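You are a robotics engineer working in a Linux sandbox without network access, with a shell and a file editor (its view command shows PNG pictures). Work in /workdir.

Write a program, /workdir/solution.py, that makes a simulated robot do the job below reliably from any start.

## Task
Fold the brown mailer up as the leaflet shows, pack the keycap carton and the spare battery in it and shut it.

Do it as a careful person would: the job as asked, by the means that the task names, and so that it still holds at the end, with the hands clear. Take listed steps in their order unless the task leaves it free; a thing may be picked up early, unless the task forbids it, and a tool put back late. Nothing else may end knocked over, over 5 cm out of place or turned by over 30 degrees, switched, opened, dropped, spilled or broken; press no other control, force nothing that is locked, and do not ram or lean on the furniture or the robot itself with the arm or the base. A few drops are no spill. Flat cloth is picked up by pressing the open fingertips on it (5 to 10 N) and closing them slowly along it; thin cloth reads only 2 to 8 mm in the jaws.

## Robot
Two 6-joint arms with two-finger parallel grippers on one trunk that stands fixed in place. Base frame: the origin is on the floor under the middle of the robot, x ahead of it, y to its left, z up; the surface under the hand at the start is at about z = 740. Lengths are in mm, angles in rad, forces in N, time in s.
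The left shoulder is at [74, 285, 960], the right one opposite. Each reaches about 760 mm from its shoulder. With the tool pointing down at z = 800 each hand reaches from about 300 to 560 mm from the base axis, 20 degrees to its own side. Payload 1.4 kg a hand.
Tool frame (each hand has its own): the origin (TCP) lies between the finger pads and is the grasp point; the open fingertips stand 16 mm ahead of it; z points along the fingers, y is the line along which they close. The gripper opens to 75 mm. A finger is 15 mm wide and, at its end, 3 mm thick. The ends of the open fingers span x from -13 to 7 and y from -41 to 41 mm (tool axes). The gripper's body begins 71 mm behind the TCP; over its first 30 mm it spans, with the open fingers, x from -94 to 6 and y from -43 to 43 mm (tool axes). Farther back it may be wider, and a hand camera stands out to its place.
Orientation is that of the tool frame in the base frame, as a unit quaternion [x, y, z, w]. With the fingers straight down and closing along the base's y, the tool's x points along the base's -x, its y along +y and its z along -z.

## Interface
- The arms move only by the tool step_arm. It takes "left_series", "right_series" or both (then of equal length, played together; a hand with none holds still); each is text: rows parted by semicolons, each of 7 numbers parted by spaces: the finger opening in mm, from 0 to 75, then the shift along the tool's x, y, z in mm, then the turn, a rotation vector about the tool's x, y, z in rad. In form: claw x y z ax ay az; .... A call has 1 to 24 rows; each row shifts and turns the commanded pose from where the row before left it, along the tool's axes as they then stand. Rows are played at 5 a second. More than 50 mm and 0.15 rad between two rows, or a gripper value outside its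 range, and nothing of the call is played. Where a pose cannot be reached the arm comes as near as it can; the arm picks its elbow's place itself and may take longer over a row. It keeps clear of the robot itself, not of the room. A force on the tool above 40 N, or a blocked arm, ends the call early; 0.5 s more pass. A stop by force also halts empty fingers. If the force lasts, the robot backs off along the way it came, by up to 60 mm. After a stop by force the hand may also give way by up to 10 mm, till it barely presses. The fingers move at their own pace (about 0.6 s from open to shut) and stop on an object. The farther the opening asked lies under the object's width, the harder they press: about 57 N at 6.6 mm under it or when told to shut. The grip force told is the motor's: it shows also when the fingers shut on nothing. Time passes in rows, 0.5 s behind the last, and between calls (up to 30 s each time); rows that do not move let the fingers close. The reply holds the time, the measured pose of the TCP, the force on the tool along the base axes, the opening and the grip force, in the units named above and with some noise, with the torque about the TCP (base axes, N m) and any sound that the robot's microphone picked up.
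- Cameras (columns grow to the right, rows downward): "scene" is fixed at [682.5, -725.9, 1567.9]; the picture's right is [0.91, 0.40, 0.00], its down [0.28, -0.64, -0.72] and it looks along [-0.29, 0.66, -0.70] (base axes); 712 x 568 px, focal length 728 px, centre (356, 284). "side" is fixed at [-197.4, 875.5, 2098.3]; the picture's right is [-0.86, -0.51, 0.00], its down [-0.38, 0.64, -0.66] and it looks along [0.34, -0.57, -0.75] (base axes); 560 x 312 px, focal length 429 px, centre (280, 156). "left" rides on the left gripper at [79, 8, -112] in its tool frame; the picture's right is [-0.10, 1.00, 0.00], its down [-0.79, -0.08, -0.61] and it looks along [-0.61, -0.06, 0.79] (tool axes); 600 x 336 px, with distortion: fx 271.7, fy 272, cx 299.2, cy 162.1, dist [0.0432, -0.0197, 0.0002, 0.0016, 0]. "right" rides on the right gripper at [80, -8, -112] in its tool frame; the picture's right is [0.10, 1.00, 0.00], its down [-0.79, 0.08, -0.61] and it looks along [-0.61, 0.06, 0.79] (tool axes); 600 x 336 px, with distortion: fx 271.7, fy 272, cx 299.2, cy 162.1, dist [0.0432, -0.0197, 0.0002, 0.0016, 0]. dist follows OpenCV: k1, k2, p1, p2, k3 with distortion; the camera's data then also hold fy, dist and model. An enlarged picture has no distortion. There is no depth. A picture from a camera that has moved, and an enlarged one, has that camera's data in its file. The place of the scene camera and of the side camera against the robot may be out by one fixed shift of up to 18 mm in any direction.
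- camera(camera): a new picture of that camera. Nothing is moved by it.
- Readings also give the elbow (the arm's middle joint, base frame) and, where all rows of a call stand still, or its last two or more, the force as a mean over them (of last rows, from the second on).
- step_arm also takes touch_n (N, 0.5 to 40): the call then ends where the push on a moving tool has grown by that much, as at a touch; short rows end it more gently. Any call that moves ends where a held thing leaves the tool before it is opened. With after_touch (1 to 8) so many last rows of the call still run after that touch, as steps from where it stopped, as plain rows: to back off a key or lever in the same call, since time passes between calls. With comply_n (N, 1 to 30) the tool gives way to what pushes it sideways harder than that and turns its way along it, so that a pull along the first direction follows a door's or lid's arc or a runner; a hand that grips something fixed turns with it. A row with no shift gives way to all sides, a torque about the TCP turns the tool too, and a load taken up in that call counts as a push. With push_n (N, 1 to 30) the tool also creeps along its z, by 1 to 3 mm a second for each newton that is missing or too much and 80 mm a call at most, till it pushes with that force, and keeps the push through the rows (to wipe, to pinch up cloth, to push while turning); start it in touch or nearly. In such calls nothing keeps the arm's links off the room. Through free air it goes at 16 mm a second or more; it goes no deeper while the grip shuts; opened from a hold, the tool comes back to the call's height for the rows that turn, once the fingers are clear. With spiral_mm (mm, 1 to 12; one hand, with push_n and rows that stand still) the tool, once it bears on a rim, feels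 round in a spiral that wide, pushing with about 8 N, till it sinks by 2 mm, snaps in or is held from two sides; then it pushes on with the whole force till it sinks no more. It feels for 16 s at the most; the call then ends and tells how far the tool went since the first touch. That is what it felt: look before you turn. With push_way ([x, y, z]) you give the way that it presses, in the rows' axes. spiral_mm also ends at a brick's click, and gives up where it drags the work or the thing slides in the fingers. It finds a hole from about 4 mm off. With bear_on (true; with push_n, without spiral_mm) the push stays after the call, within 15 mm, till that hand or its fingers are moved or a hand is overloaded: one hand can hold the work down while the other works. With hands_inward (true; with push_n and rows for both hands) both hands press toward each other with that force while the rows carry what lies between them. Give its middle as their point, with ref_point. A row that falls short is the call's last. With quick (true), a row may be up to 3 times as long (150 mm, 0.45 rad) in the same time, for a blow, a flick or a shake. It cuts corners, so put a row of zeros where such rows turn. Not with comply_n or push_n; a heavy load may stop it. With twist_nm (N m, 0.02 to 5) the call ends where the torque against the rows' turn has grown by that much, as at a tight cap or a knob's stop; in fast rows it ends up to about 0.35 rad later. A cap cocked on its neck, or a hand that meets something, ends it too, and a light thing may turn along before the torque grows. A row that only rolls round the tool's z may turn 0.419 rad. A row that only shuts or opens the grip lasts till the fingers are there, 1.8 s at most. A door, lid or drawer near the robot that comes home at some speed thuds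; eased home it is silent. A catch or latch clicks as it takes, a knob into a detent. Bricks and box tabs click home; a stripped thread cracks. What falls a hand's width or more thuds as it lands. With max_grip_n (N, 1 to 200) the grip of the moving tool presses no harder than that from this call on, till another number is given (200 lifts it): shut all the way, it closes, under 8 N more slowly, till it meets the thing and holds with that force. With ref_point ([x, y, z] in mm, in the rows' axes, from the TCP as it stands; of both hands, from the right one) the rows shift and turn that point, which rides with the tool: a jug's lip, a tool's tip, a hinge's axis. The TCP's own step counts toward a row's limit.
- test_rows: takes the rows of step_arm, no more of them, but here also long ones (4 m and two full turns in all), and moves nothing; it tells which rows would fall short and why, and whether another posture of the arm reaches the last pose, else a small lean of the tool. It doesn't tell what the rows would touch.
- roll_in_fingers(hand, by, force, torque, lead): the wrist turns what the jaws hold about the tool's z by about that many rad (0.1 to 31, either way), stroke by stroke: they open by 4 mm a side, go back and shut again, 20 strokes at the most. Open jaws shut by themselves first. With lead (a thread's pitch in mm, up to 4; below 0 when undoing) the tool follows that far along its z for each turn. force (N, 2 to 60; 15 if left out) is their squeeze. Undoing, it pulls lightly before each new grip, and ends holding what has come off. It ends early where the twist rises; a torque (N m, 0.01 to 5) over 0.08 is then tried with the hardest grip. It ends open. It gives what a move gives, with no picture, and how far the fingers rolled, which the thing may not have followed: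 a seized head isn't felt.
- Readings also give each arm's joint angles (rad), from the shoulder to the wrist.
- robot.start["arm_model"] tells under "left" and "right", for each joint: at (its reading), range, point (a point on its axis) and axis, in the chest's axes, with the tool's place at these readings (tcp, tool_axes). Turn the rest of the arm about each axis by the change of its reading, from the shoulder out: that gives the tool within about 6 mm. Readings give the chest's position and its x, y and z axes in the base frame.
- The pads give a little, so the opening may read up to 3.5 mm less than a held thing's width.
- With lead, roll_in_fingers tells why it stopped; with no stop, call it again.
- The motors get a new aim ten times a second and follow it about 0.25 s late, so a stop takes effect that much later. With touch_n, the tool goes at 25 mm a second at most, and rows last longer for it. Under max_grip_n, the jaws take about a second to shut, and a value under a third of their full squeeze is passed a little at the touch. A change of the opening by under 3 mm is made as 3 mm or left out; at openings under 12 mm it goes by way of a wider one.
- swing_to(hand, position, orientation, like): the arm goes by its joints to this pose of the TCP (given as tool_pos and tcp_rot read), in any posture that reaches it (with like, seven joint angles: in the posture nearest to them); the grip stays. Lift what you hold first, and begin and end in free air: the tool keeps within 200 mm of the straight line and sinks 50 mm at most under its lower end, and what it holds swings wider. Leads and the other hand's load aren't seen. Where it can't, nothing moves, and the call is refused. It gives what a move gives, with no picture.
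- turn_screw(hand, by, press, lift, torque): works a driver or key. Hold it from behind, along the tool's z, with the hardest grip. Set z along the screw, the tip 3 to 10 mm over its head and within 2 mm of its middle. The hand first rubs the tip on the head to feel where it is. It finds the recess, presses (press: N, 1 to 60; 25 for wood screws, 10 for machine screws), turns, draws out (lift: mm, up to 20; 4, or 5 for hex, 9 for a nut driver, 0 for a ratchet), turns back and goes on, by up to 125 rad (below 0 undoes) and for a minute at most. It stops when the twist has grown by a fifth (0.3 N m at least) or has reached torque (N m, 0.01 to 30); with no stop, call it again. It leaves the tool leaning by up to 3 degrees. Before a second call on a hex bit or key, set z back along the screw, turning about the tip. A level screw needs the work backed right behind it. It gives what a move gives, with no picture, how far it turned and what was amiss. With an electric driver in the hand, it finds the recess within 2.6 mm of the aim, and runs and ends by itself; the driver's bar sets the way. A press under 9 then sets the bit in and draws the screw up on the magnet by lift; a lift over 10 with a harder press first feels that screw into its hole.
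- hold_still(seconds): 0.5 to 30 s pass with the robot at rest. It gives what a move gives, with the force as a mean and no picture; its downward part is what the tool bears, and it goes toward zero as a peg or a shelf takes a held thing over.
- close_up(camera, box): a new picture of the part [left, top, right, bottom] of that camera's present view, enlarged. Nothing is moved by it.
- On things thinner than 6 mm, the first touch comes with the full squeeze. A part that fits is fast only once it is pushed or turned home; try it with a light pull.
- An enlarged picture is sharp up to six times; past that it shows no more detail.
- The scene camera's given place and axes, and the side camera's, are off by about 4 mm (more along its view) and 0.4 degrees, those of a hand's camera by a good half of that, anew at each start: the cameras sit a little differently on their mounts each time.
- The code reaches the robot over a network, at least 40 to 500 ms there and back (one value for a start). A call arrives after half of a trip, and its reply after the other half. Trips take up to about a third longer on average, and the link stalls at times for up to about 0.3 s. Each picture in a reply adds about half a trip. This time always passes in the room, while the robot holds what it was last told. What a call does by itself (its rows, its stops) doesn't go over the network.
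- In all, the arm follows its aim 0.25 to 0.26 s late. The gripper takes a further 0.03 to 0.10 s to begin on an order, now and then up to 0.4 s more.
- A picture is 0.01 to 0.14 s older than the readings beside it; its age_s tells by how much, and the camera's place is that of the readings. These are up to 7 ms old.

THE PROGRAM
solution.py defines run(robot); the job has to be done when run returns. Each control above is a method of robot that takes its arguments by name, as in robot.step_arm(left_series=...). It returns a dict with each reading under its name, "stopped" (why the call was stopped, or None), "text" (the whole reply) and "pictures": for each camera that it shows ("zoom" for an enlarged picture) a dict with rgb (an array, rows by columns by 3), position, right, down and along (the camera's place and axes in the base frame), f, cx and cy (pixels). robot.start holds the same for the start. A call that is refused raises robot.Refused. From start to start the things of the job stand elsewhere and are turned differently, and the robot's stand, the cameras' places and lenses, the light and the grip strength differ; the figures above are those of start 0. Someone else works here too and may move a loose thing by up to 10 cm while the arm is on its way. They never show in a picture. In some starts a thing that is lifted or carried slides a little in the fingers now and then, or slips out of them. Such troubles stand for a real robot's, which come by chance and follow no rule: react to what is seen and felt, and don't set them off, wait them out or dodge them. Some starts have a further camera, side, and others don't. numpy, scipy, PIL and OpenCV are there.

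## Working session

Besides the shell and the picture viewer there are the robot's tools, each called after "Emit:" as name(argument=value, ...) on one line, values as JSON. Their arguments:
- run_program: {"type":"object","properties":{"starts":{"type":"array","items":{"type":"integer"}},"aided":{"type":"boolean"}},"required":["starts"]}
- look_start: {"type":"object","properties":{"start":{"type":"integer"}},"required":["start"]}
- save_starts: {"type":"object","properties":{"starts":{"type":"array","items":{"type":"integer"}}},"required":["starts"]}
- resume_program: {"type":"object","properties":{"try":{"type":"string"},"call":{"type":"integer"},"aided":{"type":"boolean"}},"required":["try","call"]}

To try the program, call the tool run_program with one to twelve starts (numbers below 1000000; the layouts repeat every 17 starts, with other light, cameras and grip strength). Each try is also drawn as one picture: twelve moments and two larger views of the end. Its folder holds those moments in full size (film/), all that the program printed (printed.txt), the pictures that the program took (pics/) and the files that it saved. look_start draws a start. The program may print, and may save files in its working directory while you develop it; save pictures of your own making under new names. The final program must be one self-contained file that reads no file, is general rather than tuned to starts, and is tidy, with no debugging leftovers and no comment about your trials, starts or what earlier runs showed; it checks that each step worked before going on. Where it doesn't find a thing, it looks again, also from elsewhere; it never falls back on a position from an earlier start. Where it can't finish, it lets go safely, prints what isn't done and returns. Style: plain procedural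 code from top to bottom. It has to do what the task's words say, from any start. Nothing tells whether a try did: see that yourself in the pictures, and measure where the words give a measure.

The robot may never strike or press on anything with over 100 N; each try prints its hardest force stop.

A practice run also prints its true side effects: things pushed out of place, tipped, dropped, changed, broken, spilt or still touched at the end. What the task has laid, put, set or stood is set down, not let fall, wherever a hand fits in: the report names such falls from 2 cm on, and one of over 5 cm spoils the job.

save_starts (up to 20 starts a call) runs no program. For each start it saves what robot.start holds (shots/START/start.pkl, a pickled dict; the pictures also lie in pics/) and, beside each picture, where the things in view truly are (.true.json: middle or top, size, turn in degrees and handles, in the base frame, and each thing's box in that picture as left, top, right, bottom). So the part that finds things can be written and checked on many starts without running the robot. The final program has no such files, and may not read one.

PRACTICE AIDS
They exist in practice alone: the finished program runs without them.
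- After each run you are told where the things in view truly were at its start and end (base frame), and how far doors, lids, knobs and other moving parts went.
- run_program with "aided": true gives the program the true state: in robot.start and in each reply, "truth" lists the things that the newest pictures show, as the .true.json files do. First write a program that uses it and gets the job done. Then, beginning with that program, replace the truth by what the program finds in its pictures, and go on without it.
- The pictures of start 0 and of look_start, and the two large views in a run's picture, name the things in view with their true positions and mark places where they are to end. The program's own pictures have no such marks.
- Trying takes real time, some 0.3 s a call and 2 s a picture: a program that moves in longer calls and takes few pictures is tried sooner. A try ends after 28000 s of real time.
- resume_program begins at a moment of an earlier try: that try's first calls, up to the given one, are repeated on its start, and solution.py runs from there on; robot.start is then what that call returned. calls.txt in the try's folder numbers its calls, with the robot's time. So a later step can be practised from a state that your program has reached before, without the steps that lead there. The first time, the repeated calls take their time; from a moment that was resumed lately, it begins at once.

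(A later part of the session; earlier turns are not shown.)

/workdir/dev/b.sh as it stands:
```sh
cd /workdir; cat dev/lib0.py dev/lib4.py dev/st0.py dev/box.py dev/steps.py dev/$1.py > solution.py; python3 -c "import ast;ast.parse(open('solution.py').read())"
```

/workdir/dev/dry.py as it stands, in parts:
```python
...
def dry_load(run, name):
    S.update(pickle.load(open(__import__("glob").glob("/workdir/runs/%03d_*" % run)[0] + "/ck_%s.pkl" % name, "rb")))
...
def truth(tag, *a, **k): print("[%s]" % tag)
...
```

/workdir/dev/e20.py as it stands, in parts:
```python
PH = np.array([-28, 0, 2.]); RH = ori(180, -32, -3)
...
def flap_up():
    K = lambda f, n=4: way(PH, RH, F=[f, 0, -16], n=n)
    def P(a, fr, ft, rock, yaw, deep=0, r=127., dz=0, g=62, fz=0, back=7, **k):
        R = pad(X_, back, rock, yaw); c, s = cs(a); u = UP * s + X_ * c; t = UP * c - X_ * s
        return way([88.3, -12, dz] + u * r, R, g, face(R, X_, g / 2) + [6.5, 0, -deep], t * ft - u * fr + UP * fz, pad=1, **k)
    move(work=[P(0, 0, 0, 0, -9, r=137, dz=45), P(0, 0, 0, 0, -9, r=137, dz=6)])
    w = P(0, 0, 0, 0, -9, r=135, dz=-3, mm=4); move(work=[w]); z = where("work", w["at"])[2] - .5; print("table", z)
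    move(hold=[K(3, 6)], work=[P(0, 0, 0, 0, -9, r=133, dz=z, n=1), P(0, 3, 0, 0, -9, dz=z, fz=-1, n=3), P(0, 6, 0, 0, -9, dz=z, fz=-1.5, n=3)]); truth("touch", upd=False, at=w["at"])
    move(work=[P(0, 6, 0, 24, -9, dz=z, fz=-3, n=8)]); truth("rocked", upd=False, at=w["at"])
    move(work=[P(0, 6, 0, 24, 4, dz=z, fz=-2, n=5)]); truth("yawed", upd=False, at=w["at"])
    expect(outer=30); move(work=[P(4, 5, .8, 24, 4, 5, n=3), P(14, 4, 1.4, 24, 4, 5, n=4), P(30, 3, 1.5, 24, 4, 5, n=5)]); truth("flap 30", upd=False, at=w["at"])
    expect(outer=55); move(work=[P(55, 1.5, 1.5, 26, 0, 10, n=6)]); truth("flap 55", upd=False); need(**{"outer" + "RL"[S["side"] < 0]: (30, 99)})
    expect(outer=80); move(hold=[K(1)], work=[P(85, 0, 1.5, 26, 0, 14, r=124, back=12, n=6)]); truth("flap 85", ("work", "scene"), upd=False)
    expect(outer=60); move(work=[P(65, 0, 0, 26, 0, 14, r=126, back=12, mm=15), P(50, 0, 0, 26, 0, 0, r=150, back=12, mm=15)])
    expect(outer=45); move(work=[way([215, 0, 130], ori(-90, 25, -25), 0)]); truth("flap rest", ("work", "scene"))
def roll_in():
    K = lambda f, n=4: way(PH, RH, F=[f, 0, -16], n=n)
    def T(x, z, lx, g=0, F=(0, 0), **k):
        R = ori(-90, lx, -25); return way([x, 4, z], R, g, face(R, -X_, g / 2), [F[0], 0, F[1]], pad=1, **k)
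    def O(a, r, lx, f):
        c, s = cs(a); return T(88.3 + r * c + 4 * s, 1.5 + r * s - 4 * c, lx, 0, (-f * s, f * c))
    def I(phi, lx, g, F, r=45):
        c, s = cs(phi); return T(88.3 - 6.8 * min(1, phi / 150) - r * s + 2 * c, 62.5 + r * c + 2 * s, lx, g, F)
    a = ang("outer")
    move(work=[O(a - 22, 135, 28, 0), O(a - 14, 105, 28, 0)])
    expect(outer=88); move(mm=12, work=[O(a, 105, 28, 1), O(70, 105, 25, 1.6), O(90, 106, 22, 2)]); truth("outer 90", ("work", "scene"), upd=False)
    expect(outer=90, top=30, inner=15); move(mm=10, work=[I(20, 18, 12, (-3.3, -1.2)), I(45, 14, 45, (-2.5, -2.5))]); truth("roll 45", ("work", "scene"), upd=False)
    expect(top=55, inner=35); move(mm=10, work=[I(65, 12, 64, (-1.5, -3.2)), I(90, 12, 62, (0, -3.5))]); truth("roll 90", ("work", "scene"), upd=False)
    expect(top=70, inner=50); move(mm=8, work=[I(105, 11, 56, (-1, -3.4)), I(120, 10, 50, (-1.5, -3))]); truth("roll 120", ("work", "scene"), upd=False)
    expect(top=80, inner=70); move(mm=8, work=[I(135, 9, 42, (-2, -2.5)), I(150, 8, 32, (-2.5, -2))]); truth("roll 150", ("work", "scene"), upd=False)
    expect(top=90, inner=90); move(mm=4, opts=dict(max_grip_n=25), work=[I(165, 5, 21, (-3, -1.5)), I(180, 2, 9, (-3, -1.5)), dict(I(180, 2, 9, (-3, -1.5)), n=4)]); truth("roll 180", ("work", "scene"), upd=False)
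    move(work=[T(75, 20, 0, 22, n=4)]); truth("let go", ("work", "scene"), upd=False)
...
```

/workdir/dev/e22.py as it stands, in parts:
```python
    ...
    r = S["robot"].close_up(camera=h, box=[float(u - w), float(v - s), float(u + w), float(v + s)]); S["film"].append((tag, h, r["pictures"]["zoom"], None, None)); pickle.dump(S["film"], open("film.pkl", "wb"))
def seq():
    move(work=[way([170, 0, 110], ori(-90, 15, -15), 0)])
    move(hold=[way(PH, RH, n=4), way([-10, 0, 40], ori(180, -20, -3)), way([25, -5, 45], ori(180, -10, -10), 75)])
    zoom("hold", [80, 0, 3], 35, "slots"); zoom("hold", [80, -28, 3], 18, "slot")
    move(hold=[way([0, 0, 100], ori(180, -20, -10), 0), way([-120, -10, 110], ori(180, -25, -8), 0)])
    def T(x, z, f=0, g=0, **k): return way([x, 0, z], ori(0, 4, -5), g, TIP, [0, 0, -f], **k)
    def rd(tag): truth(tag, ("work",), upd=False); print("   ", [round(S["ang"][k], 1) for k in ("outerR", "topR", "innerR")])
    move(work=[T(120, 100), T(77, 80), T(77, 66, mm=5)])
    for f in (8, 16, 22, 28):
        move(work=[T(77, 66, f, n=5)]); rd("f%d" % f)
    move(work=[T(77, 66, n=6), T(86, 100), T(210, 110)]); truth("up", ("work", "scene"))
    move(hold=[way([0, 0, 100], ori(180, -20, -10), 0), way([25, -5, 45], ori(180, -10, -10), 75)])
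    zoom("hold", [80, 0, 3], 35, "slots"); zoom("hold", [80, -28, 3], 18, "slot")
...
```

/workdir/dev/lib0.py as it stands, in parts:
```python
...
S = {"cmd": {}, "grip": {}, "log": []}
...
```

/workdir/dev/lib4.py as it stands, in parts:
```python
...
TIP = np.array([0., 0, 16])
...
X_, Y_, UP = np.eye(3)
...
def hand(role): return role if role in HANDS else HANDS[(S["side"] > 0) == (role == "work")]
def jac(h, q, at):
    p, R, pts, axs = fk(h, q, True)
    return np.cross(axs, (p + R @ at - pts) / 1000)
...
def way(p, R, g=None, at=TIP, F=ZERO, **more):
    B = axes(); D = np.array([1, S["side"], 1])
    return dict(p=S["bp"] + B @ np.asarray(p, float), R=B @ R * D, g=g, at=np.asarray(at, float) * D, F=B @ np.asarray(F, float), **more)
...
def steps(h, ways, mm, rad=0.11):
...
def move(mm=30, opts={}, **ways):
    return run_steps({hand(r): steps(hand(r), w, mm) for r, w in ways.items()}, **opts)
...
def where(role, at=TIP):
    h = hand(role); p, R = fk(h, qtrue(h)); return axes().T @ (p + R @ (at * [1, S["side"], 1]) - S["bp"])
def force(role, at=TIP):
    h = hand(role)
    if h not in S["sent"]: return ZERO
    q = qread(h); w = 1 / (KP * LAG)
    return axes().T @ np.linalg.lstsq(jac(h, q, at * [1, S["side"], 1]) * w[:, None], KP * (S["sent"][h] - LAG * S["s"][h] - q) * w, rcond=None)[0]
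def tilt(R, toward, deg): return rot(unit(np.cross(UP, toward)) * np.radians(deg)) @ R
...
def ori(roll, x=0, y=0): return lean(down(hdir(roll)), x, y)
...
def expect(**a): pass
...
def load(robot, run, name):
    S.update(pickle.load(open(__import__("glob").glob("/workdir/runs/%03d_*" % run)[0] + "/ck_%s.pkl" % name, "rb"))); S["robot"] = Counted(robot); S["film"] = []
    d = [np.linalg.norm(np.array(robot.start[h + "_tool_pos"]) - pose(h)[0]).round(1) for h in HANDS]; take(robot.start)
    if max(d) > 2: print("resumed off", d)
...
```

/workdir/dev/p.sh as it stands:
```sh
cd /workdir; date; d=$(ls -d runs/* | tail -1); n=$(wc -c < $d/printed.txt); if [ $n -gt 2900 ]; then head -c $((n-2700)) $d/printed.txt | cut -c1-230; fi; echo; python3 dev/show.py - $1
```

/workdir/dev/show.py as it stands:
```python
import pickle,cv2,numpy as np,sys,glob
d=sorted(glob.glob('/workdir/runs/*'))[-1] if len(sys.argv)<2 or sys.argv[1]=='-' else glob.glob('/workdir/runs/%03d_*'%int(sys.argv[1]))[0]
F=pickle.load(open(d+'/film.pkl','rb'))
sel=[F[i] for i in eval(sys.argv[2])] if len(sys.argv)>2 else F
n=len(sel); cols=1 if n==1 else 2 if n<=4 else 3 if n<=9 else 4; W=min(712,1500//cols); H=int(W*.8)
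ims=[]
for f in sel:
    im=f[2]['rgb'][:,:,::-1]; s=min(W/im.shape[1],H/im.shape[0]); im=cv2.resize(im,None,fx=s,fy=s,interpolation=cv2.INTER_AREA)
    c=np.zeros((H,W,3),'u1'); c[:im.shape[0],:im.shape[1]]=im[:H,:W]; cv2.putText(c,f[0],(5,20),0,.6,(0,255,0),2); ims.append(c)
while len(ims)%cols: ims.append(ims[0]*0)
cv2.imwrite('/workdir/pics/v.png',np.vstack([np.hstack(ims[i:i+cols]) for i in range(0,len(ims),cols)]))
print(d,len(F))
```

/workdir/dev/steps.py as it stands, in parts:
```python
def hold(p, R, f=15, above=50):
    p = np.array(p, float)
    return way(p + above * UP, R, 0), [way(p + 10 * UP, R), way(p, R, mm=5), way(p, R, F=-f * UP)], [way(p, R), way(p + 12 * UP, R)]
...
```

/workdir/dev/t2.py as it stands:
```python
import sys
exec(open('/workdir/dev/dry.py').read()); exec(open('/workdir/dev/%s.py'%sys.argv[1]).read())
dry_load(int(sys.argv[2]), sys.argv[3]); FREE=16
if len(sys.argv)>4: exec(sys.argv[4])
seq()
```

View /workdir/pics/v.png

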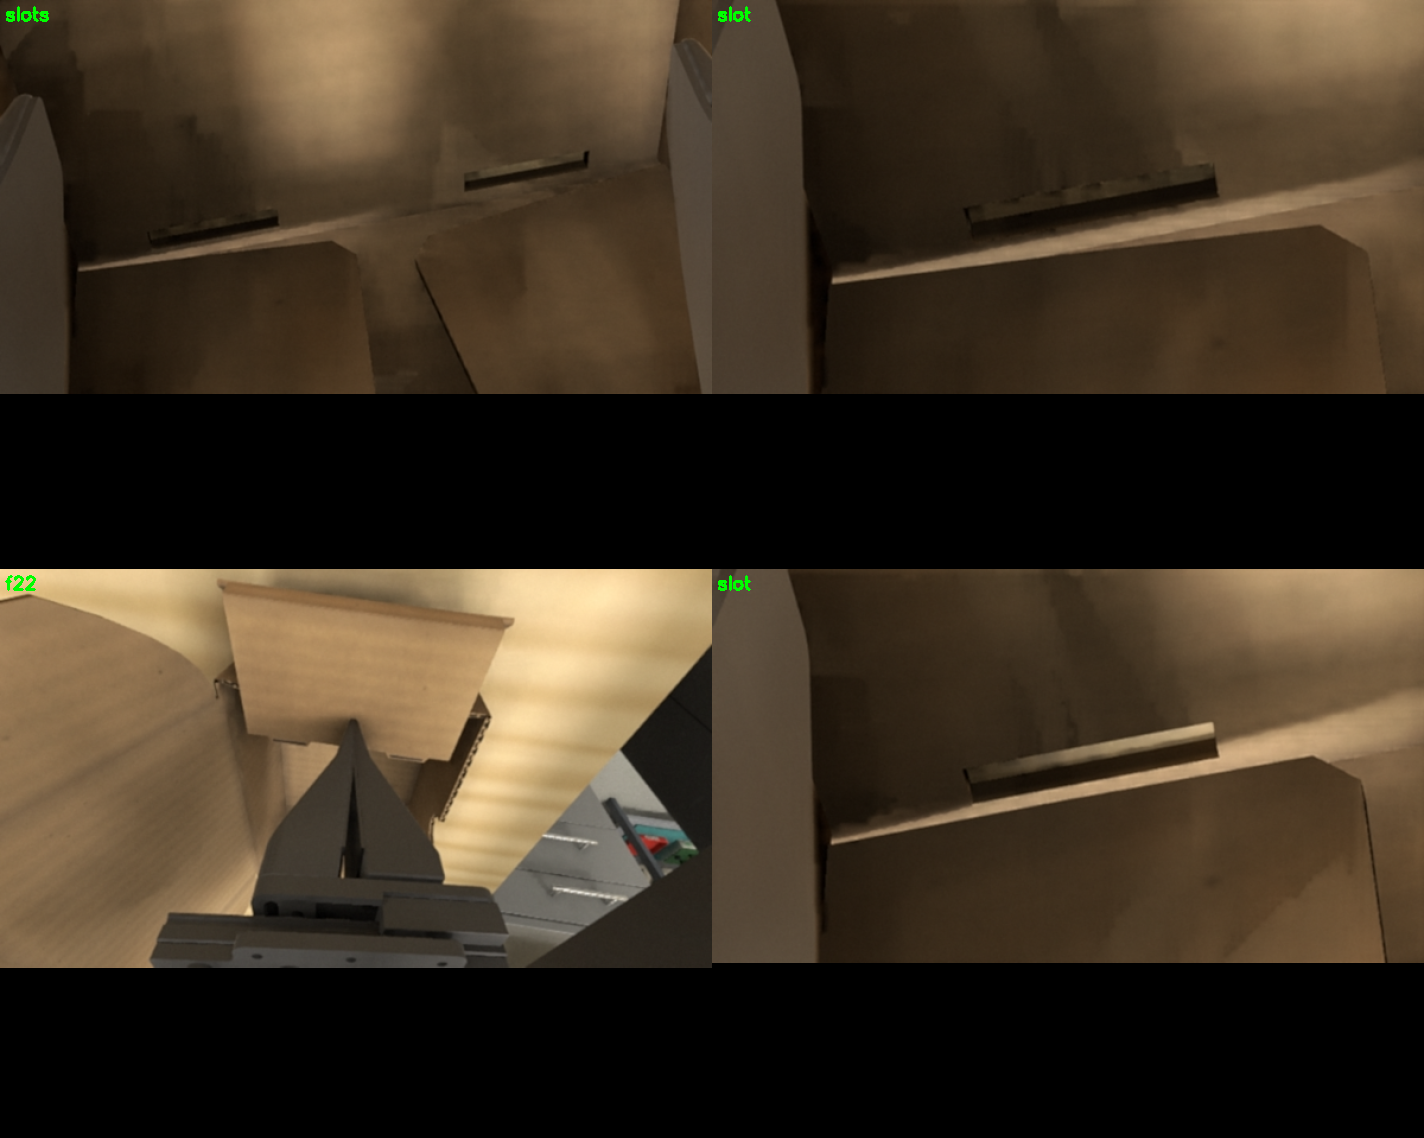

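```bash
cd /workdir; python3 - <<'E'
s=open('dev/e20.py').read()
s=s[:s.index('def seq():')]+'''def seq():
    def T(y, z, ly, g=0, f=0, lx=0, **k): return way([85, y, z], ori(-90, lx, ly), g, TIP, [0, 0, -f], **k)
    def rd(tag, c=("work",)): truth(tag, c, upd=False); print("   w", S["r"][hand("work") + "_grip_width"], S["r"][hand("work") + "_gripper_force"], [round(S["ang"][k], 1) for k in ("outerR", "topR", "innerR")])
    move(work=[T(4, 19, -25, 9, n=5)]); rd("cage")
    move(work=[T(20, 22, -38, 9, mm=6), T(38, 24, -50, 9, mm=6)]); rd("leant", ("work", "scene"))
    for z, f in ((16, 2), (12, 6), (12, 12), (12, 18), (12, 24)):
        move(work=[T(38, z, -50, 9, f, n=5)]); rd("f%d" % f, ("work", "scene") if f == 12 else ("work",))
        if S["ang"]["topR"] > 84: break
    move(work=[T(38, 14, -50, 9, 0, n=6), T(38, 14, -50, 30, n=3), T(20, 60, -40, 30), T(0, 100, -25, 30)]); rd("up")
def main(robot):
    load(robot, 52, 199); seq()
'''
open('dev/e22.py','w').write(s)
E
python3 dev/t2.py e22 52 199 | grep line; python3 - <<'E'
exec(open('/workdir/dev/dry.py').read())
dry_load(54,226); move(work=[way([85,0,28],ori(-90,1,-25),0,TIP,[0,0,-30])])
E
```

```text
  line 53 rows 5  gap27@4     r:outerR -1@2 r:innerR -1@2 r:topR -1@2 r:bearR -1@0 r:fearR -1@0
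  line 54 rows 6  gap33@0     r:outerR -1@2 r:topR -1@0 r:innerR -1@2
  line 56 rows 5  gap33@4   z25  r:outerR -1@4 r:innerR -1@4 r:topR -1@2
  line 56 rows 5  gap33@2   z21  r:outerR -1@0 r:topR -1@0 r:innerR -1@0
  line 56 rows 5  gap33@0   z21 x191 r:outerR -1@0 r:innerR -1@0 r:topR -1@0
  line 56 rows 5  gap33@0  dq13.9/22.8r z21 x167 r:outerR -1@0 r:innerR -1@0 r:topR -1@0
  line 56 rows 5  gap33@0  dq18.6/30.4r z21 x144 r:outerR -1@0 r:innerR -1@0 r:topR -1@0
  line 58 rows 14  gap33@4  dq15.5/25.3r z21 x159 r:topR -1@2 r:outerR -1@0 r:innerR -1@0
  line 2 rows 8  gap32@7  dq10.1/23.2r  x161 r:topR -1@7 r:fearR 0@7 r:outerR 1@7 r:innerR 4@6
```

```bash
cd /workdir; python3 - <<'E'
s=open('dev/e22.py').read()
s=s.replace('''    def rd(tag''','''    def Pm(z, f, g=9, **k): return way([85, -33, z], ori(-90, 0, -50), g, np.array([6, 0, -71.]), [0, 0, -f], **k)
    def rd(tag''')
s=s.replace("((16, 2), (12, 6), (12, 12), (12, 18), (12, 24))","((72, 2), (66, 6), (65, 12), (64, 18), (64, 24))").replace("T(38, z, -50, 9, f, n=5)","Pm(z, f, n=5)").replace("T(38, 14, -50, 9, 0, n=6), T(38, 14, -50, 30, n=3)","Pm(66, 0, n=6), Pm(66, 0, 30, n=3)")
open('dev/e22.py','w').write(s)
E
python3 dev/t2.py e22 52 199 | grep line; sh dev/b.sh e22
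```

```text
  line 54 rows 5  gap27@4     r:outerR -1@2 r:innerR -1@2 r:topR -1@2 r:bearR -1@0 r:fearR -1@0
  line 55 rows 6  gap33@0     r:outerR -1@2 r:topR -1@0 r:innerR -1@2
  line 57 rows 5  gap34@4   z29  r:outerR -1@0 r:topR -1@4 r:innerR -1@0
  line 57 rows 5  gap33@4   z23  r:outerR -1@0 r:topR -1@4 r:innerR -1@2
  line 57 rows 5  gap33@4   z22  r:outerR -1@4 r:topR -1@2 r:innerR -1@2
  line 57 rows 5  gap33@0   z21 x190 r:topR -1@4 r:outerR -1@4 r:innerR -1@0
  line 57 rows 5  gap33@0  dq11.1/20.4r z21 x173 r:topR -1@0 r:outerR -1@0 r:innerR -1@0
  line 59 rows 14  gap33@2  dq9.3/17.0r z22 x184 r:outerR -1@2 r:topR -1@4 r:innerR -1@4
```

Emit:
resume_program(try="052_start0", call=199, aided=true)

```text
start 0: the program ran to its end; ended at 380 s after 14 calls; force stops 0; side effects: spares box is still touched; picture: runs/056_start0/film.png
truly, at the start (base frame, mm): brown mailer middle [357.0, -96.0, 741.0], turned -88.0 degrees; keycap carton middle [335.0, -398.0, 748.0], turned -5.0 degrees; brown mailer inside top [361.0, -96.0, 743.0], turned -88.0 degrees; spare battery middle [322.0, 237.0, 749.0], turned -27.0 degrees; brown mailer left front ear middle [271.0, 10.0, 741.0], turned to -0.0 degrees (shut 90.0, open 0.0); brown mailer left outer wall middle [354.0, 23.0, 741.0], turned to -0.0 degrees (shut 90.0, open 0.0); brown mailer left wall top middle [353.0, 56.0, 741.0], turned to 0.0 degrees (shut 90.0, open 0.0); brown mailer left inner wall middle [352.0, 90.0, 741.0], turned to 0.0 degrees (shut 90.0, open 0.0); brown mailer front wall middle [273.0, -99.0, 741.0], turned to 0.0 degrees (shut 90.0, open 0.0); brown mailer left back ear middle [437.0, 15.0, 741.0], turned to 0.0 degrees (shut 90.0, open 0.0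); brown mailer back wall middle [442.0, -94.0, 741.0], turned to -0.0 degrees (shut 90.0, open 0.0); brown mailer right front ear middle [277.0, -207.0, 741.0], turned to -0.0 degrees (shut 90.0, open 0.0); brown mailer left lid wing middle [522.0, 8.0, 741.0], turned to 0.0 degrees (shut 90.0, open 0.0); brown mailer right outer wall middle [360.0, -215.0, 741.0], turned to -0.0 degrees (shut 90.0, open 0.0); brown mailer lid middle [524.0, -92.0, 741.0], turned to -0.0 degrees (shut 90.0, open 0.0); brown mailer right back ear middle [443.0, -203.0, 741.0], turned to 0.0 degrees (shut 90.0, open 0.0)
truly, at the end (base frame, mm): brown mailer middle [378.0, -5.0, 741.0], turned -89.0 degrees; keycap carton middle [335.0, -398.0, 748.0], turned -5.0 degrees; brown mailer inside top [382.0, -4.0, 743.0], turned -89.0 degrees; spare battery middle [322.0, 243.0, 749.0], turned -19.0 degrees; brown mailer right wall top middle [379.0, -90.0, 803.0], turned to 89.7 degrees (shut 90.0, open 0.0); brown mailer left front ear middle [344.0, 75.0, 771.0], turned to 101.8 degrees (shut 90.0, open 0.0); brown mailer left back ear middle [408.0, 78.0, 771.0], turned to 97.6 degrees (shut 90.0, open 0.0); brown mailer front wall middle [323.0, -6.0, 772.0], turned to 87.9 degrees (shut 90.0, open 0.0); brown mailer back wall middle [433.0, -4.0, 772.0], turned to 87.8 degrees (shut 90.0, open 0.0); brown mailer right inner wall middle [379.0, -86.0, 773.0], turned to 89.6 degrees (shut 90.0, open 0.0); brown mailer right outer wall middle [379.0, -93.0, 772.0], turned to 89.5 degrees (shut 90.0, open 0.0); brown mailer right front ear middle [348.0, -90.0, 771.0], turned to 89.5 degrees (shut 90.0, open 0.0); brown mailer left outer wall middle [376.0, 114.0, 742.0], turned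 to 0.1 degrees (shut 90.0, open 0.0); brown mailer right lid wing middle [454.0, -103.0, 852.0], turned to 1.3 degrees (shut 90.0, open 0.0); brown mailer right back ear middle [411.0, -89.0, 772.0], turned to 89.4 degrees (shut 90.0, open 0.0); brown mailer left wall top middle [375.0, 148.0, 742.0], turned to -0.2 degrees (shut 90.0, open 0.0)
truly, parts that move: brown mailer left front ear turns from 90 (shut) to 0 (open) degrees: -0 at the start, -0 to 101.8 on the way, 101.8 at the end; brown mailer left outer wall turns from 90 (shut) to 0 (open) degrees: -0 at the start, -0 to 0.1 on the way, 0.1 at the end; brown mailer left wall top turns from 90 (shut) to 0 (open) degrees: 0 at the start, -0.2 to 0 on the way, -0.2 at the end; brown mailer left inner wall turns from 90 (shut) to 0 (open) degrees: 0 at the start, 0 to 0 on the way, 0 at the end; brown mailer front wall turns from 90 (shut) to 0 (open) degrees: 0 at the start, 0 to 87.9 on the way, 87.9 at the end; brown mailer left back ear turns from 90 (shut) to 0 (open) degrees: 0 at the start, 0 to 97.7 on the way, 97.6 at the end; brown mailer back wall turns from 90 (shut) to 0 (open) degrees: -0 at the start, -0 to 87.8 on the way, 87.8 at the end; brown mailer right front ear turns from 90 (shut) to 0 (open) degrees: -0 at the start, -0 to 92.4 on the way, 89.5 at the end
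[cage t=368 #201] box [0 0 0] +0  | H -30 -4 3 (2 -0 -17 |22|) W 83 6 22 (0.1 0.4 -1.4)
   w 8.8 24.8 [90.0, 70.3, 109.7]
[leant t=370 #204] box [1 0 0] +0 innerR=108 topR=72 | H -29 -4 3 (2 -0 -17 |20|) W 84 30 20 (0.2 2.8 -1.8)
   w 9.2 5.9 [90.3, 72.0, 108.1]
[f2 t=372 #206] box [1 0 0] +0 innerR=107 topR=73 | H -29 -4 3 (2 -0 -17 |20|) W 85 30 19 (0.1 3.7 -4.5)
   w 9.2 5.9 [90.3, 73.1, 107.0]
  #207 TEXT heard: click, click
[f6 t=374 #208] box [1 1 0] +0 back=87 front=88 innerR=99 topR=81 | H -29 -3 3 (2 -0 -17 |20|) W 85 30 17 (-0.3 6.6 -10.0)
   w 9.4 6.3 [90.4, 81.1, 99.3]
[f12 t=376 #211] box [1 1 0] +0 innerR=90 topR=91 | H -29 -3 3 (2 -0 -17 |20|) W 85 29 16 (-0.1 7.9 -15.4)
   w 9.4 7.4 [90.4, 90.8, 89.6]
[up t=380 #213] box [1 1 0] +0 topR=90 | H -29 -4 3 (2 -0 -17 |21|) W 85 -0 98 (0.2 -0.4 1.4)
   w 30.4 0.0 [89.5, 89.7, 89.6]
```

```bash
cd /workdir; sh dev/p.sh "[1,2,5,6]"
```

```text
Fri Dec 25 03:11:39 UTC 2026

/workdir/runs/056_start0 8
```

View /workdir/pics/v.png

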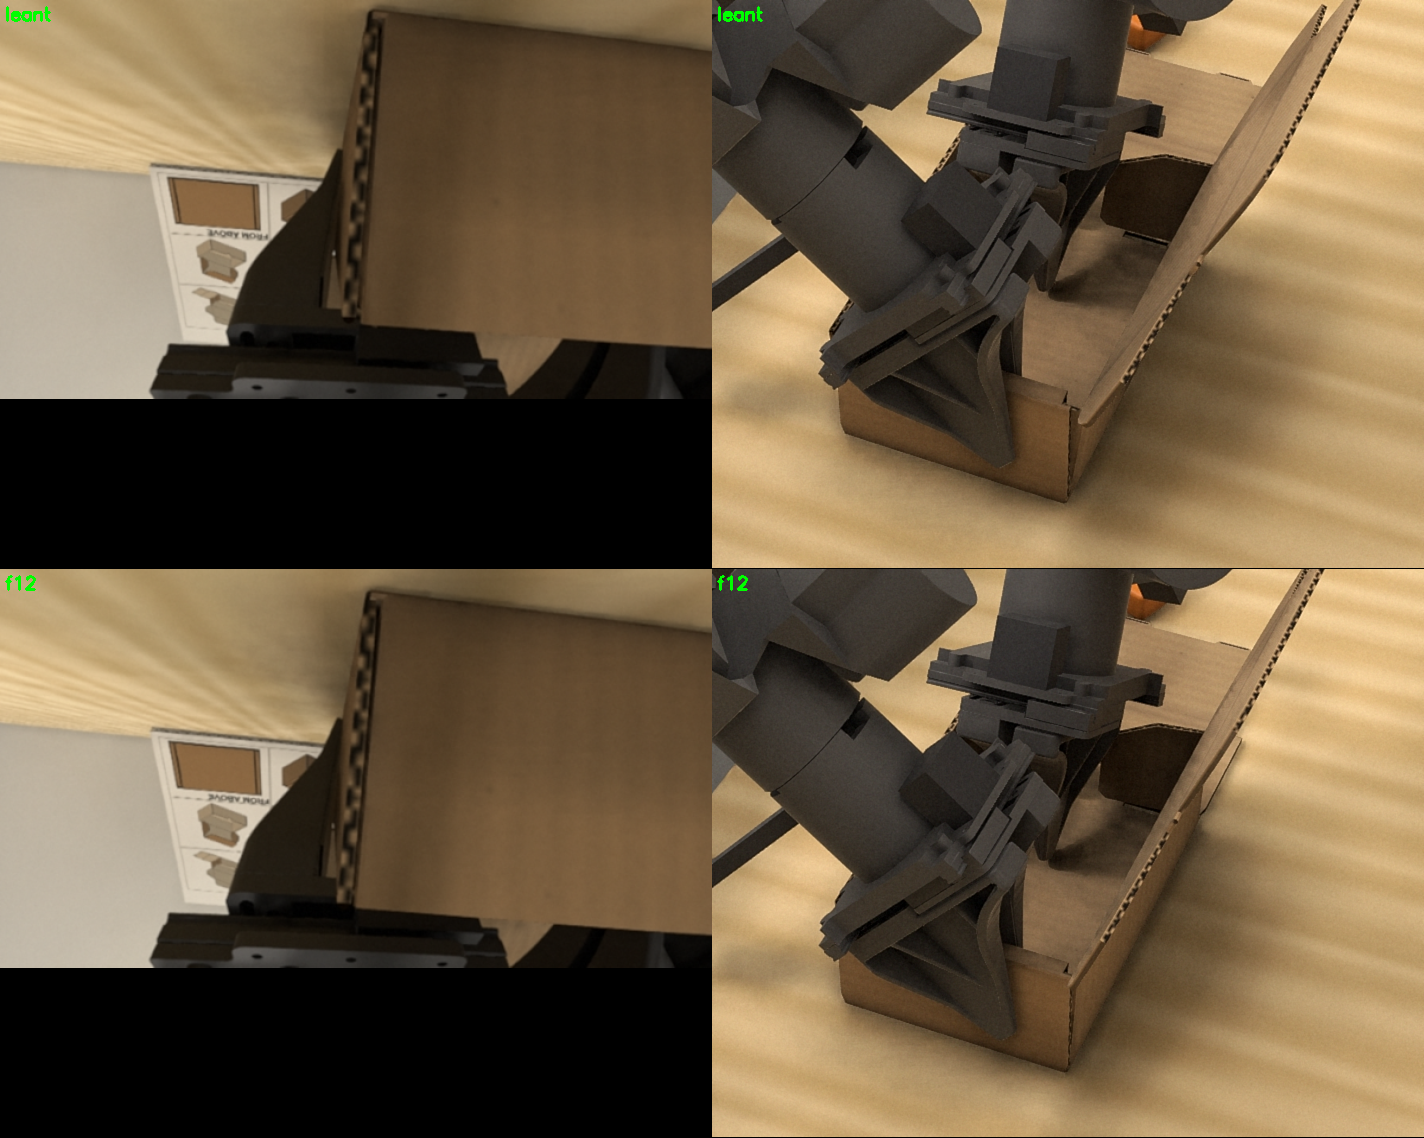

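```bash
cd /workdir; python3 - <<'E'
s=open('dev/e20.py').read()
s=s[:s.index('def seq():')]
a=s.index('    expect(top=90, inner=90)')
s=s[:a]+'''    R = ori(-90, 1, -25); C = lambda g, **k: way([85, 4, 19], R, g, F=-1.5 * UP, **k)
    expect(top=90, inner=90); move(mm=5, work=[I(163, 5, 21, (-3, -1.5)), C(0, n=4), C(0, n=5)]); truth("pinched", upd=False); print("width", S["r"][hand("work") + "_grip_width"])
    R1 = ori(-90, 0, -43); palm = np.array([6, 0, -56.]); Pm = lambda z, f, g=9, **k: way([85, -20, z], R1, g, palm, -f * UP, **k)
    S["r"]["heard"] = ""
    move(work=[C(9, n=4), Pm(72, 0, mm=7), Pm(64, 4, n=3), Pm(64, 15, n=6), Pm(64, 15, n=2)]); truth("seated", upd=False); print("heard", S["r"]["heard"])
    move(hold=[K(0, 6)], work=[Pm(66, 0, n=6), Pm(66, 0, 30, n=2), way([85, 0, 90], R, 30), way([170, -10, 100], ori(-45, 20, -15), 0)]); truth("up")
'''
s=s.replace('''("work", "scene"), upd=False)''','''upd=False)''').replace('[88.3, -12, dz]','[88.3, -8, dz]')
s=s.replace('''truth("flap rest", ("work", "scene"))''','''truth("flap rest", ("work", "scene")); S["ang"]["outer" + "RL"[S["side"] < 0]] = 37''')
open('dev/steps.py','a').write(s)
open('dev/e23.py','w').write('''def seq():
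    h0, h1, h2 = hold(PH, RH, 16, 90)
    move(hold=h2 + [h0, way([-170, -10, 100], ori(180, -25, -8), 0)], work=[way([170, -10, 100], ori(0, 25, -8), 0)])
    S["side"] = -1; h0, h1, h2 = hold(PH, RH, 16, 90)
    move(hold=[h0] + h1, work=[way([200, -30, 80], ori(-60, 15, -10), 0)]); truth("ready", ("work", "scene"))
    flap_up(); roll_in()
    move(hold=h2 + [h0, way([-170, -10, 100], ori(180, -25, -8), 0)], work=[way([170, -10, 100], ori(0, 25, -8), 0)]); truth("sides", ("left", "right", "scene"))
def main(robot):
    load(robot, 56, 213); seq()
''')
E
python3 dev/t2.py e23 56 213 | grep line; sh dev/b.sh e23
```

```text
  line 3 rows 15       l:fearL 6@0 l:bearL 10@0
  line 5 rows 14       r:topR 5@10 r:innerR 6@10
  line 119 rows 7       l:wingL 6@4
  line 120 rows 3       l:wingL 9@0
  line 121 rows 7       l:wingL 2@4 r:topR 5@0 r:innerR 6@0
  line 122 rows 8       l:wingL 1@0
  line 123 rows 5       
  line 124 rows 12       l:innerL -1@0 l:topL 3@2
  line 125 rows 6       l:innerL 3@5
  line 126 rows 6  gap26@5     l:innerL -1@4 r:topR 5@0 r:innerR 6@0
  line 127 rows 7  gap40@0     l:innerL 5@2
  line 128 rows 3       
  line 138 rows 6       l:innerL -0@5
  line 139 rows 12       l:innerL -0@11
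  line 140 rows 4       l:innerL 6@3
  line 141 rows 4  gap21@3     l:innerL 9@3
  line 142 rows 4  gap20@0     l:outerL 5@3 l:topL 7@3 l:innerL 7@3
  line 143 rows 4  gap26@0     l:outerL 1@3 l:innerL 4@3 l:topL 5@3
  line 145 rows 11  gap33@6     l:innerL -1@4 l:outerL -1@2 l:fearL -1@6 l:bearL -1@6 l:topL -0@6
  line 148 rows 18  gap33@0    x198 l:bearL -1@6 l:innerL -1@4 l:outerL -1@2 l:topL -1@4 l:fearL -0@2
  line 149 rows 19  gap34@6     l:bearL -1@4 l:innerL -1@0 l:topL -1@4 l:outerL -1@4 l:fearL 2@6 r:topR 5@0 r:innerR 6@0
  line 7 rows 13       r:topR 5@0 r:innerR 6@0
```

Emit:
resume_program(try="056_start0", call=213, aided=true)

```text
start 0: the program ran to its end; ended at 403 s after 19 calls; force stops 0; side effects: spares box is still touched; picture: runs/057_start0/film.png
truly, at the start (base frame, mm): brown mailer middle [357.0, -96.0, 741.0], turned -88.0 degrees; keycap carton middle [335.0, -398.0, 748.0], turned -5.0 degrees; brown mailer inside top [361.0, -96.0, 743.0], turned -88.0 degrees; spare battery middle [322.0, 237.0, 749.0], turned -27.0 degrees; brown mailer left front ear middle [271.0, 10.0, 741.0], turned to -0.0 degrees (shut 90.0, open 0.0); brown mailer left outer wall middle [354.0, 23.0, 741.0], turned to -0.0 degrees (shut 90.0, open 0.0); brown mailer left wall top middle [353.0, 56.0, 741.0], turned to 0.0 degrees (shut 90.0, open 0.0); brown mailer left inner wall middle [352.0, 90.0, 741.0], turned to 0.0 degrees (shut 90.0, open 0.0); brown mailer front wall middle [273.0, -99.0, 741.0], turned to 0.0 degrees (shut 90.0, open 0.0); brown mailer left back ear middle [437.0, 15.0, 741.0], turned to 0.0 degrees (shut 90.0, open 0.0); brown mailer back wall middle [442.0, -94.0, 741.0], turned to -0.0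 degrees (shut 90.0, open 0.0); brown mailer right front ear middle [277.0, -207.0, 741.0], turned to -0.0 degrees (shut 90.0, open 0.0); brown mailer left lid wing middle [522.0, 8.0, 741.0], turned to 0.0 degrees (shut 90.0, open 0.0); brown mailer right outer wall middle [360.0, -215.0, 741.0], turned to -0.0 degrees (shut 90.0, open 0.0); brown mailer lid middle [524.0, -92.0, 741.0], turned to -0.0 degrees (shut 90.0, open 0.0); brown mailer right back ear middle [443.0, -203.0, 741.0], turned to 0.0 degrees (shut 90.0, open 0.0)
truly, at the end (base frame, mm): brown mailer middle [379.0, -4.0, 741.0], turned -89.0 degrees; keycap carton middle [335.0, -398.0, 748.0], turned -5.0 degrees; brown mailer inside top [383.0, -4.0, 743.0], turned -89.0 degrees; spare battery middle [322.0, 243.0, 749.0], turned -19.0 degrees; brown mailer right inner wall middle [380.0, -85.0, 773.0], turned to 89.7 degrees (shut 90.0, open 0.0); brown mailer right outer wall middle [380.0, -93.0, 772.0], turned to 89.5 degrees (shut 90.0, open 0.0); brown mailer right back ear middle [411.0, -89.0, 771.0], turned to 89.5 degrees (shut 90.0, open 0.0); brown mailer right wall top middle [380.0, -89.0, 803.0], turned to 89.7 degrees (shut 90.0, open 0.0); brown mailer front wall middle [324.0, -5.0, 772.0], turned to 88.0 degrees (shut 90.0, open 0.0); brown mailer back wall middle [434.0, -3.0, 772.0], turned to 88.7 degrees (shut 90.0, open 0.0); brown mailer left lid wing middle [449.0, 96.0, 853.0], turned to 4.8 degrees (shut 90.0, open 0.0); brown mailer left front ear middle [346.0, 75.0, 771.0], turned to 101.8 degrees (shut 90.0, open 0.0); brown mailer left back ear middle [409.0, 78.0, 771.0], turned to 97.6 degrees (shut 90.0, open 0.0); brown mailer left outer wall middle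 [377.0, 115.0, 742.0], turned to 0.0 degrees (shut 90.0, open 0.0); brown mailer left wall top middle [376.0, 149.0, 742.0], turned to -0.1 degrees (shut 90.0, open 0.0); brown mailer lid middle [452.0, -3.0, 852.0], turned to -18.3 degrees (shut 90.0, open 0.0)
truly, parts that move: brown mailer left front ear turns from 90 (shut) to 0 (open) degrees: -0 at the start, -0 to 101.8 on the way, 101.8 at the end; brown mailer left outer wall turns from 90 (shut) to 0 (open) degrees: -0 at the start, -0.1 to 0.1 on the way, 0 at the end; brown mailer left wall top turns from 90 (shut) to 0 (open) degrees: 0 at the start, -0.2 to 0 on the way, -0.1 at the end; brown mailer left inner wall turns from 90 (shut) to 0 (open) degrees: 0 at the start, 0 to 0.1 on the way, -0 at the end; brown mailer front wall turns from 90 (shut) to 0 (open) degrees: 0 at the start, 0 to 88 on the way, 88 at the end; brown mailer left back ear turns from 90 (shut) to 0 (open) degrees: 0 at the start, 0 to 97.7 on the way, 97.6 at the end; brown mailer back wall turns from 90 (shut) to 0 (open) degrees: -0 at the start, -0 to 88.7 on the way, 88.7 at the end; brown mailer right front ear turns from 90 (shut) to 0 (open) degrees: -0 at the start, -0 to 90 on the way, 89.5 at the end
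[ready t=387 #217] box [0 2 0] +0  | H -32 -6 4 (1 1 -18 |21|) W 199 -31 80 (-0.1 0.1 0.8)
table 5.873935639584488
[touch t=393 #221] box [0 0 1] +0  | H -29 -5 5 (4 1 -18 |22|) W 148 -18 11 (-4.6 0.6 0.1)
[rocked t=395 #223] box [0 0 0] +0 back=89 | H -29 -5 5 (4 1 -18 |22|) W 128 -22 19 (0.5 -0.5 2.8)
[yawed t=397 #225] box [0 0 0] +0  | H -29 -5 5 (4 1 -18 |22|) W 121 -3 22 (1.5 -0.8 3.2)
[flap 30 t=400 #227] box [0 0 0] +0 wingL=5 | H -29 -5 5 (4 1 -18 |21|) W 117 2 73 (0.7 -0.6 1.6)
[flap 55 t=402 #229] box [0 0 0] +0  | H -29 -5 5 (4 1 -18 |21|) W 117 4 104 (0.2 -0.1 0.5)
NEED outerL
[halt t=402 #232] box [0 0 0] +0  | H -29 -5 5 (4 1 -18 |21|) W 117 4 104 (0.2 -0.1 0.5)
```

```bash
cd /workdir; sh dev/p.sh "[-1,-2,-3,2]"
```

```text
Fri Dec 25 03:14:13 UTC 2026

/workdir/runs/057_start0 10
```

View /workdir/pics/v.png

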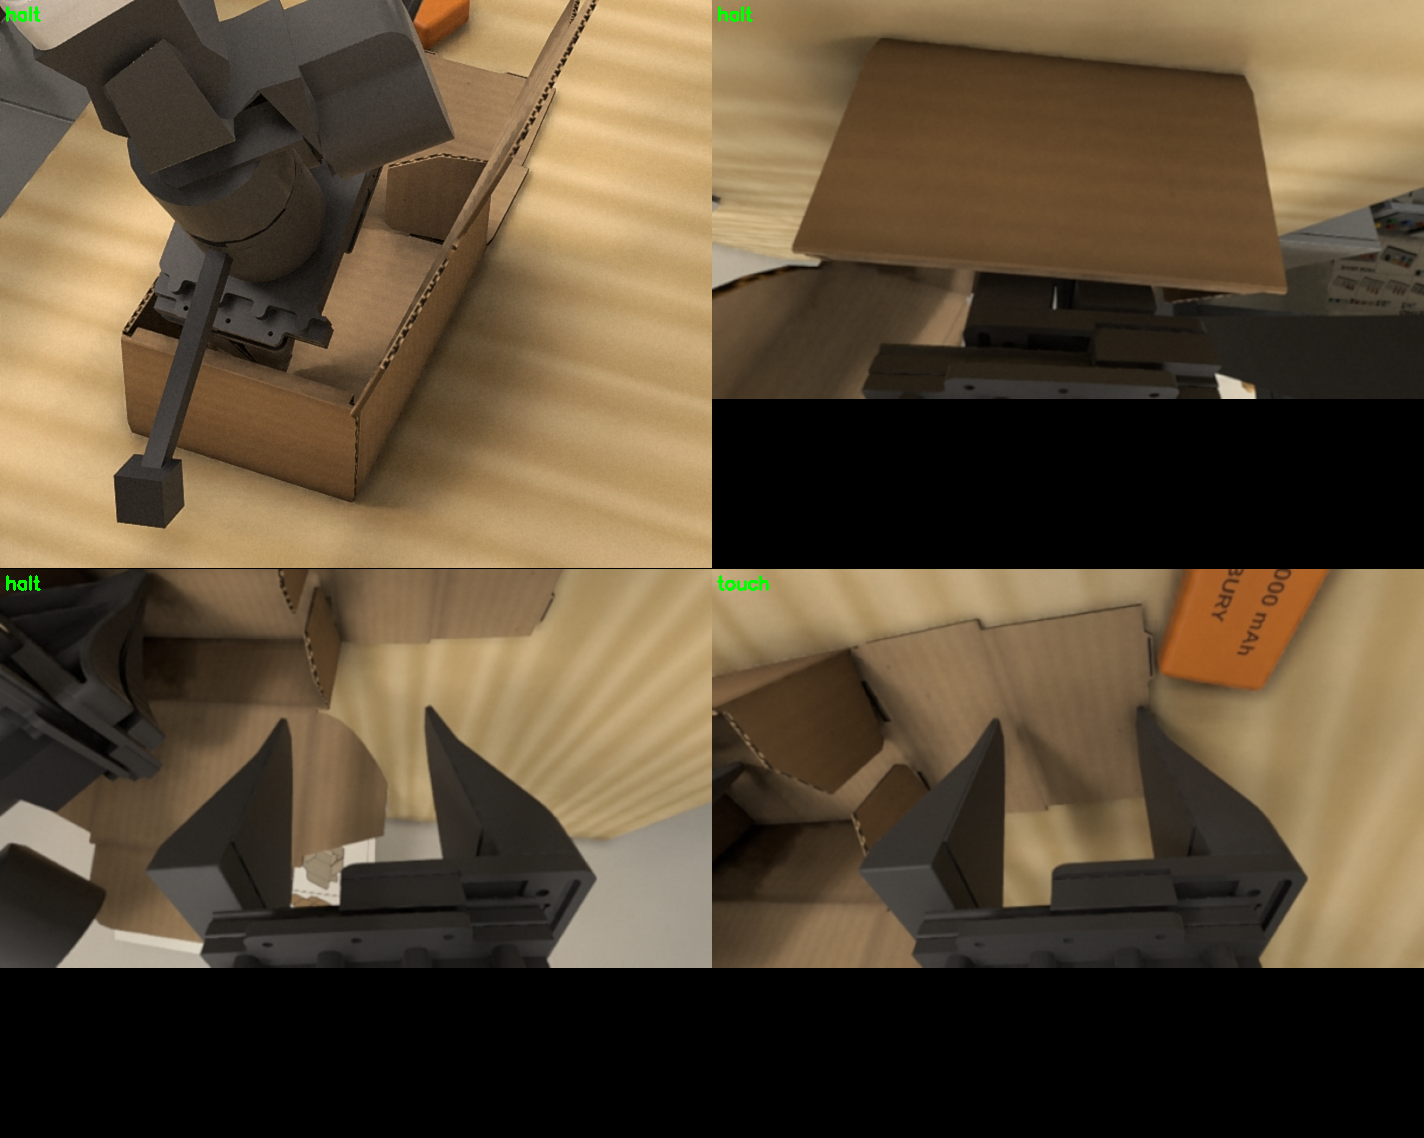

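```bash
cd /workdir; python3 - <<'E'
s=open('dev/lib4.py').read()
s=s.replace('R @ (at * [1, S["side"], 1])','R @ at').replace('jac(h, q, at * [1, S["side"], 1])','jac(h, q, at)')
open('dev/lib4.py','w').write(s)
open('dev/e23.py','w').write('''def seq():
    h0, h1, h2 = hold(PH, RH, 16, 90)
    flap_up(); roll_in()
    move(hold=h2 + [h0, way([-170, -10, 100], ori(180, -25, -8), 0)], work=[way([170, -10, 100], ori(0, 25, -8), 0)]); truth("sides", ("left", "right", "scene"))
def main(robot):
    load(robot, 57, 217); seq()
''')
E
sh dev/b.sh e23
```

```text
(no output)
```

Emit:
resume_program(try="057_start0", call=217, aided=true)

```text
start 0: the program ran to its end; ended at 427 s after 35 calls; force stops 0; side effects: spares box is still touched; spares box left side is still touched; spares box left inner is still touched; picture: runs/058_start0/film.png
truly, at the start (base frame, mm): brown mailer middle [357.0, -96.0, 741.0], turned -88.0 degrees; keycap carton middle [335.0, -398.0, 748.0], turned -5.0 degrees; brown mailer inside top [361.0, -96.0, 743.0], turned -88.0 degrees; spare battery middle [322.0, 237.0, 749.0], turned -27.0 degrees; brown mailer left front ear middle [271.0, 10.0, 741.0], turned to -0.0 degrees (shut 90.0, open 0.0); brown mailer left outer wall middle [354.0, 23.0, 741.0], turned to -0.0 degrees (shut 90.0, open 0.0); brown mailer left wall top middle [353.0, 56.0, 741.0], turned to 0.0 degrees (shut 90.0, open 0.0); brown mailer left inner wall middle [352.0, 90.0, 741.0], turned to 0.0 degrees (shut 90.0, open 0.0); brown mailer front wall middle [273.0, -99.0, 741.0], turned to 0.0 degrees (shut 90.0, open 0.0); brown mailer left back ear middle [437.0, 15.0, 741.0], turned to 0.0 degrees (shut 90.0, open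 0.0); brown mailer back wall middle [442.0, -94.0, 741.0], turned to -0.0 degrees (shut 90.0, open 0.0); brown mailer right front ear middle [277.0, -207.0, 741.0], turned to -0.0 degrees (shut 90.0, open 0.0); brown mailer left lid wing middle [522.0, 8.0, 741.0], turned to 0.0 degrees (shut 90.0, open 0.0); brown mailer right outer wall middle [360.0, -215.0, 741.0], turned to -0.0 degrees (shut 90.0, open 0.0); brown mailer lid middle [524.0, -92.0, 741.0], turned to -0.0 degrees (shut 90.0, open 0.0); brown mailer right back ear middle [443.0, -203.0, 741.0], turned to 0.0 degrees (shut 90.0, open 0.0)
truly, at the end (base frame, mm): brown mailer middle [383.0, -5.0, 741.0], turned -91.0 degrees; keycap carton middle [335.0, -398.0, 748.0], turned -5.0 degrees; spare battery middle [322.0, 243.0, 749.0], turned -19.0 degrees; brown mailer left outer wall middle [385.0, 83.0, 772.0], turned to 90.4 degrees (shut 90.0, open 0.0); brown mailer left inner wall middle [385.0, 77.0, 774.0], turned to 100.2 degrees (shut 90.0, open 0.0); brown mailer left back ear middle [416.0, 80.0, 771.0], turned to 89.9 degrees (shut 90.0, open 0.0); brown mailer left front ear middle [355.0, 81.0, 770.0], turned to 89.9 degrees (shut 90.0, open 0.0); brown mailer left wall top middle [385.0, 80.0, 803.0], turned to 80.2 degrees (shut 90.0, open 0.0); brown mailer right outer wall middle [381.0, -93.0, 772.0], turned to 89.5 degrees (shut 90.0, open 0.0); brown mailer right back ear middle [412.0, -90.0, 771.0], turned to 89.5 degrees (shut 90.0, open 0.0); brown mailer right wall top middle [381.0, -90.0, 803.0], turned to 89.3 degrees (shut 90.0, open 0.0); brown mailer front wall middle [329.0, -3.0, 772.0], turned to 90.5 degrees (shut 90.0, open 0.0); brown mailer back wall middle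 [437.0, -6.0, 772.0], turned to 88.6 degrees (shut 90.0, open 0.0); brown mailer left lid wing middle [458.0, 93.0, 852.0], turned to 0.0 degrees (shut 90.0, open 0.0); brown mailer lid middle [456.0, -6.0, 852.0], turned to -18.5 degrees (shut 90.0, open 0.0); brown mailer right lid wing middle [453.0, -106.0, 852.0], turned to 1.3 degrees (shut 90.0, open 0.0)
truly, parts that move: brown mailer left front ear turns from 90 (shut) to 0 (open) degrees: -0 at the start, -0 to 115 on the way, 89.9 at the end; brown mailer left outer wall turns from 90 (shut) to 0 (open) degrees: -0 at the start, -0 to 90.7 on the way, 90.4 at the end; brown mailer left wall top turns from 90 (shut) to 0 (open) degrees: 0 at the start, -0.2 to 95.7 on the way, 80.2 at the end; brown mailer left inner wall turns from 90 (shut) to 0 (open) degrees: 0 at the start, 0 to 100.2 on the way, 100.2 at the end; brown mailer front wall turns from 90 (shut) to 0 (open) degrees: 0 at the start, 0 to 90.7 on the way, 90.5 at the end; brown mailer left back ear turns from 90 (shut) to 0 (open) degrees: 0 at the start, 0 to 101.4 on the way, 89.9 at the end; brown mailer back wall turns from 90 (shut) to 0 (open) degrees: -0 at the start, -0 to 88.6 on the way, 88.6 at the end; brown mailer right front ear turns from 90 (shut) to 0 (open) degrees: -0 at the start, -0 to 89.5 on the way, 89.5 at the end
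table -1.3086796556428908
[touch t=393 #221] box [0 0 0] +0  | H -29 -5 5 (4 1 -18 |21|) W 215 -8 -0 (-5.8 0.3 -2.8)
[rocked t=395 #223] box [0 0 0] +0 outerL=2 | H -29 -5 5 (4 1 -18 |22|) W 214 -8 -1 (-6.1 0.6 -4.5)
[yawed t=397 #225] box [0 0 0] +0  | H -29 -5 5 (4 1 -18 |23|) W 212 -8 -1 (-5.9 0.6 -3.3)
[flap 30 t=400 #227] box [0 0 0] +0 innerL=13 outerL=18 topL=14 | H -29 -5 5 (4 1 -18 |22|) W 194 -7 57 (-2.6 -0.3 1.1)
[flap 55 t=402 #229] box [0 0 0] +0 innerL=11 outerL=44 | H -29 -5 5 (4 1 -18 |22|) W 127 1 101 (-1.8 0.0 0.2)
[flap 85 t=404 #231] box [0 0 0] +0 innerL=6 outerL=82 topL=8 | H -32 -4 5 (2 1 -19 |21|) W 65 5 120 (-1.0 -0.4 1.2)
[flap rest t=408 #235] box [0 0 0] +0 innerL=1 topL=2 | H -31 -4 5 (2 1 -19 |21|) W 213 -1 128 (1.4 -0.9 3.0)
[outer 90 t=413 #238] box [0 0 0] +0 innerL=4 outerL=91 topL=6 | H -31 -4 5 (2 1 -19 |21|) W 83 6 108 (0.7 -0.9 3.5)
[roll 45 t=415 #240] box [0 0 0] +0 innerL=14 topL=41 | H -31 -5 5 (2 1 -19 |21|) W 67 5 92 (-0.4 -0.2 -0.8)
[roll 90 t=417 #242] box [0 0 0] +0 outerL=84 topL=92 | H -31 -5 5 (2 1 -19 |21|) W 72 3 52 (1.1 -1.0 0.2)
[roll 120 t=418 #244] box [0 0 0] +0 front=91 bearL=101 fearL=115 innerL=36 outerL=91 topL=79 | H -31 -4 5 (2 1 -19 |21|) W 65 3 43 (-2.0 1.5 -6.5)
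[roll 150 t=420 #246] box [0 0 0] +0 bearL=94 fearL=96 innerL=54 topL=96 | H -31 -5 4 (2 1 -19 |22|) W 73 6 24 (-3.4 0.6 -3.4)
[pinched t=423 #248] box [0 0 0] +0 back=88 bearL=89 fearL=89 innerL=74 outerL=89 topL=90 | H -31 -5 4 (2 1 -19 |22|) W 81 7 23 (0.9 1.2 -3.1)
width 19.7
  #249 TEXT heard: click, click
  #249 TEXT stopped in row 13 (left hand): the held thing left the tool; the commanded pose is now the measured one
STOP stopped in row 13 (left hand): the held thing left the tool; the commanded pose is now the measured one []
[halt t=427 #252] box [1 4 0] -2 innerL=100 outerL=90 topL=80 | H -28 -4 7 (3 1 -20 |4|) W 88 14 17 (-0.5 8.8 -21.9)
```

```bash
cd /workdir; sh dev/p.sh "[-1,-2,-3]"
```

```text
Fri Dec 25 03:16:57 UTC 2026

/workdir/runs/058_start0 17
```

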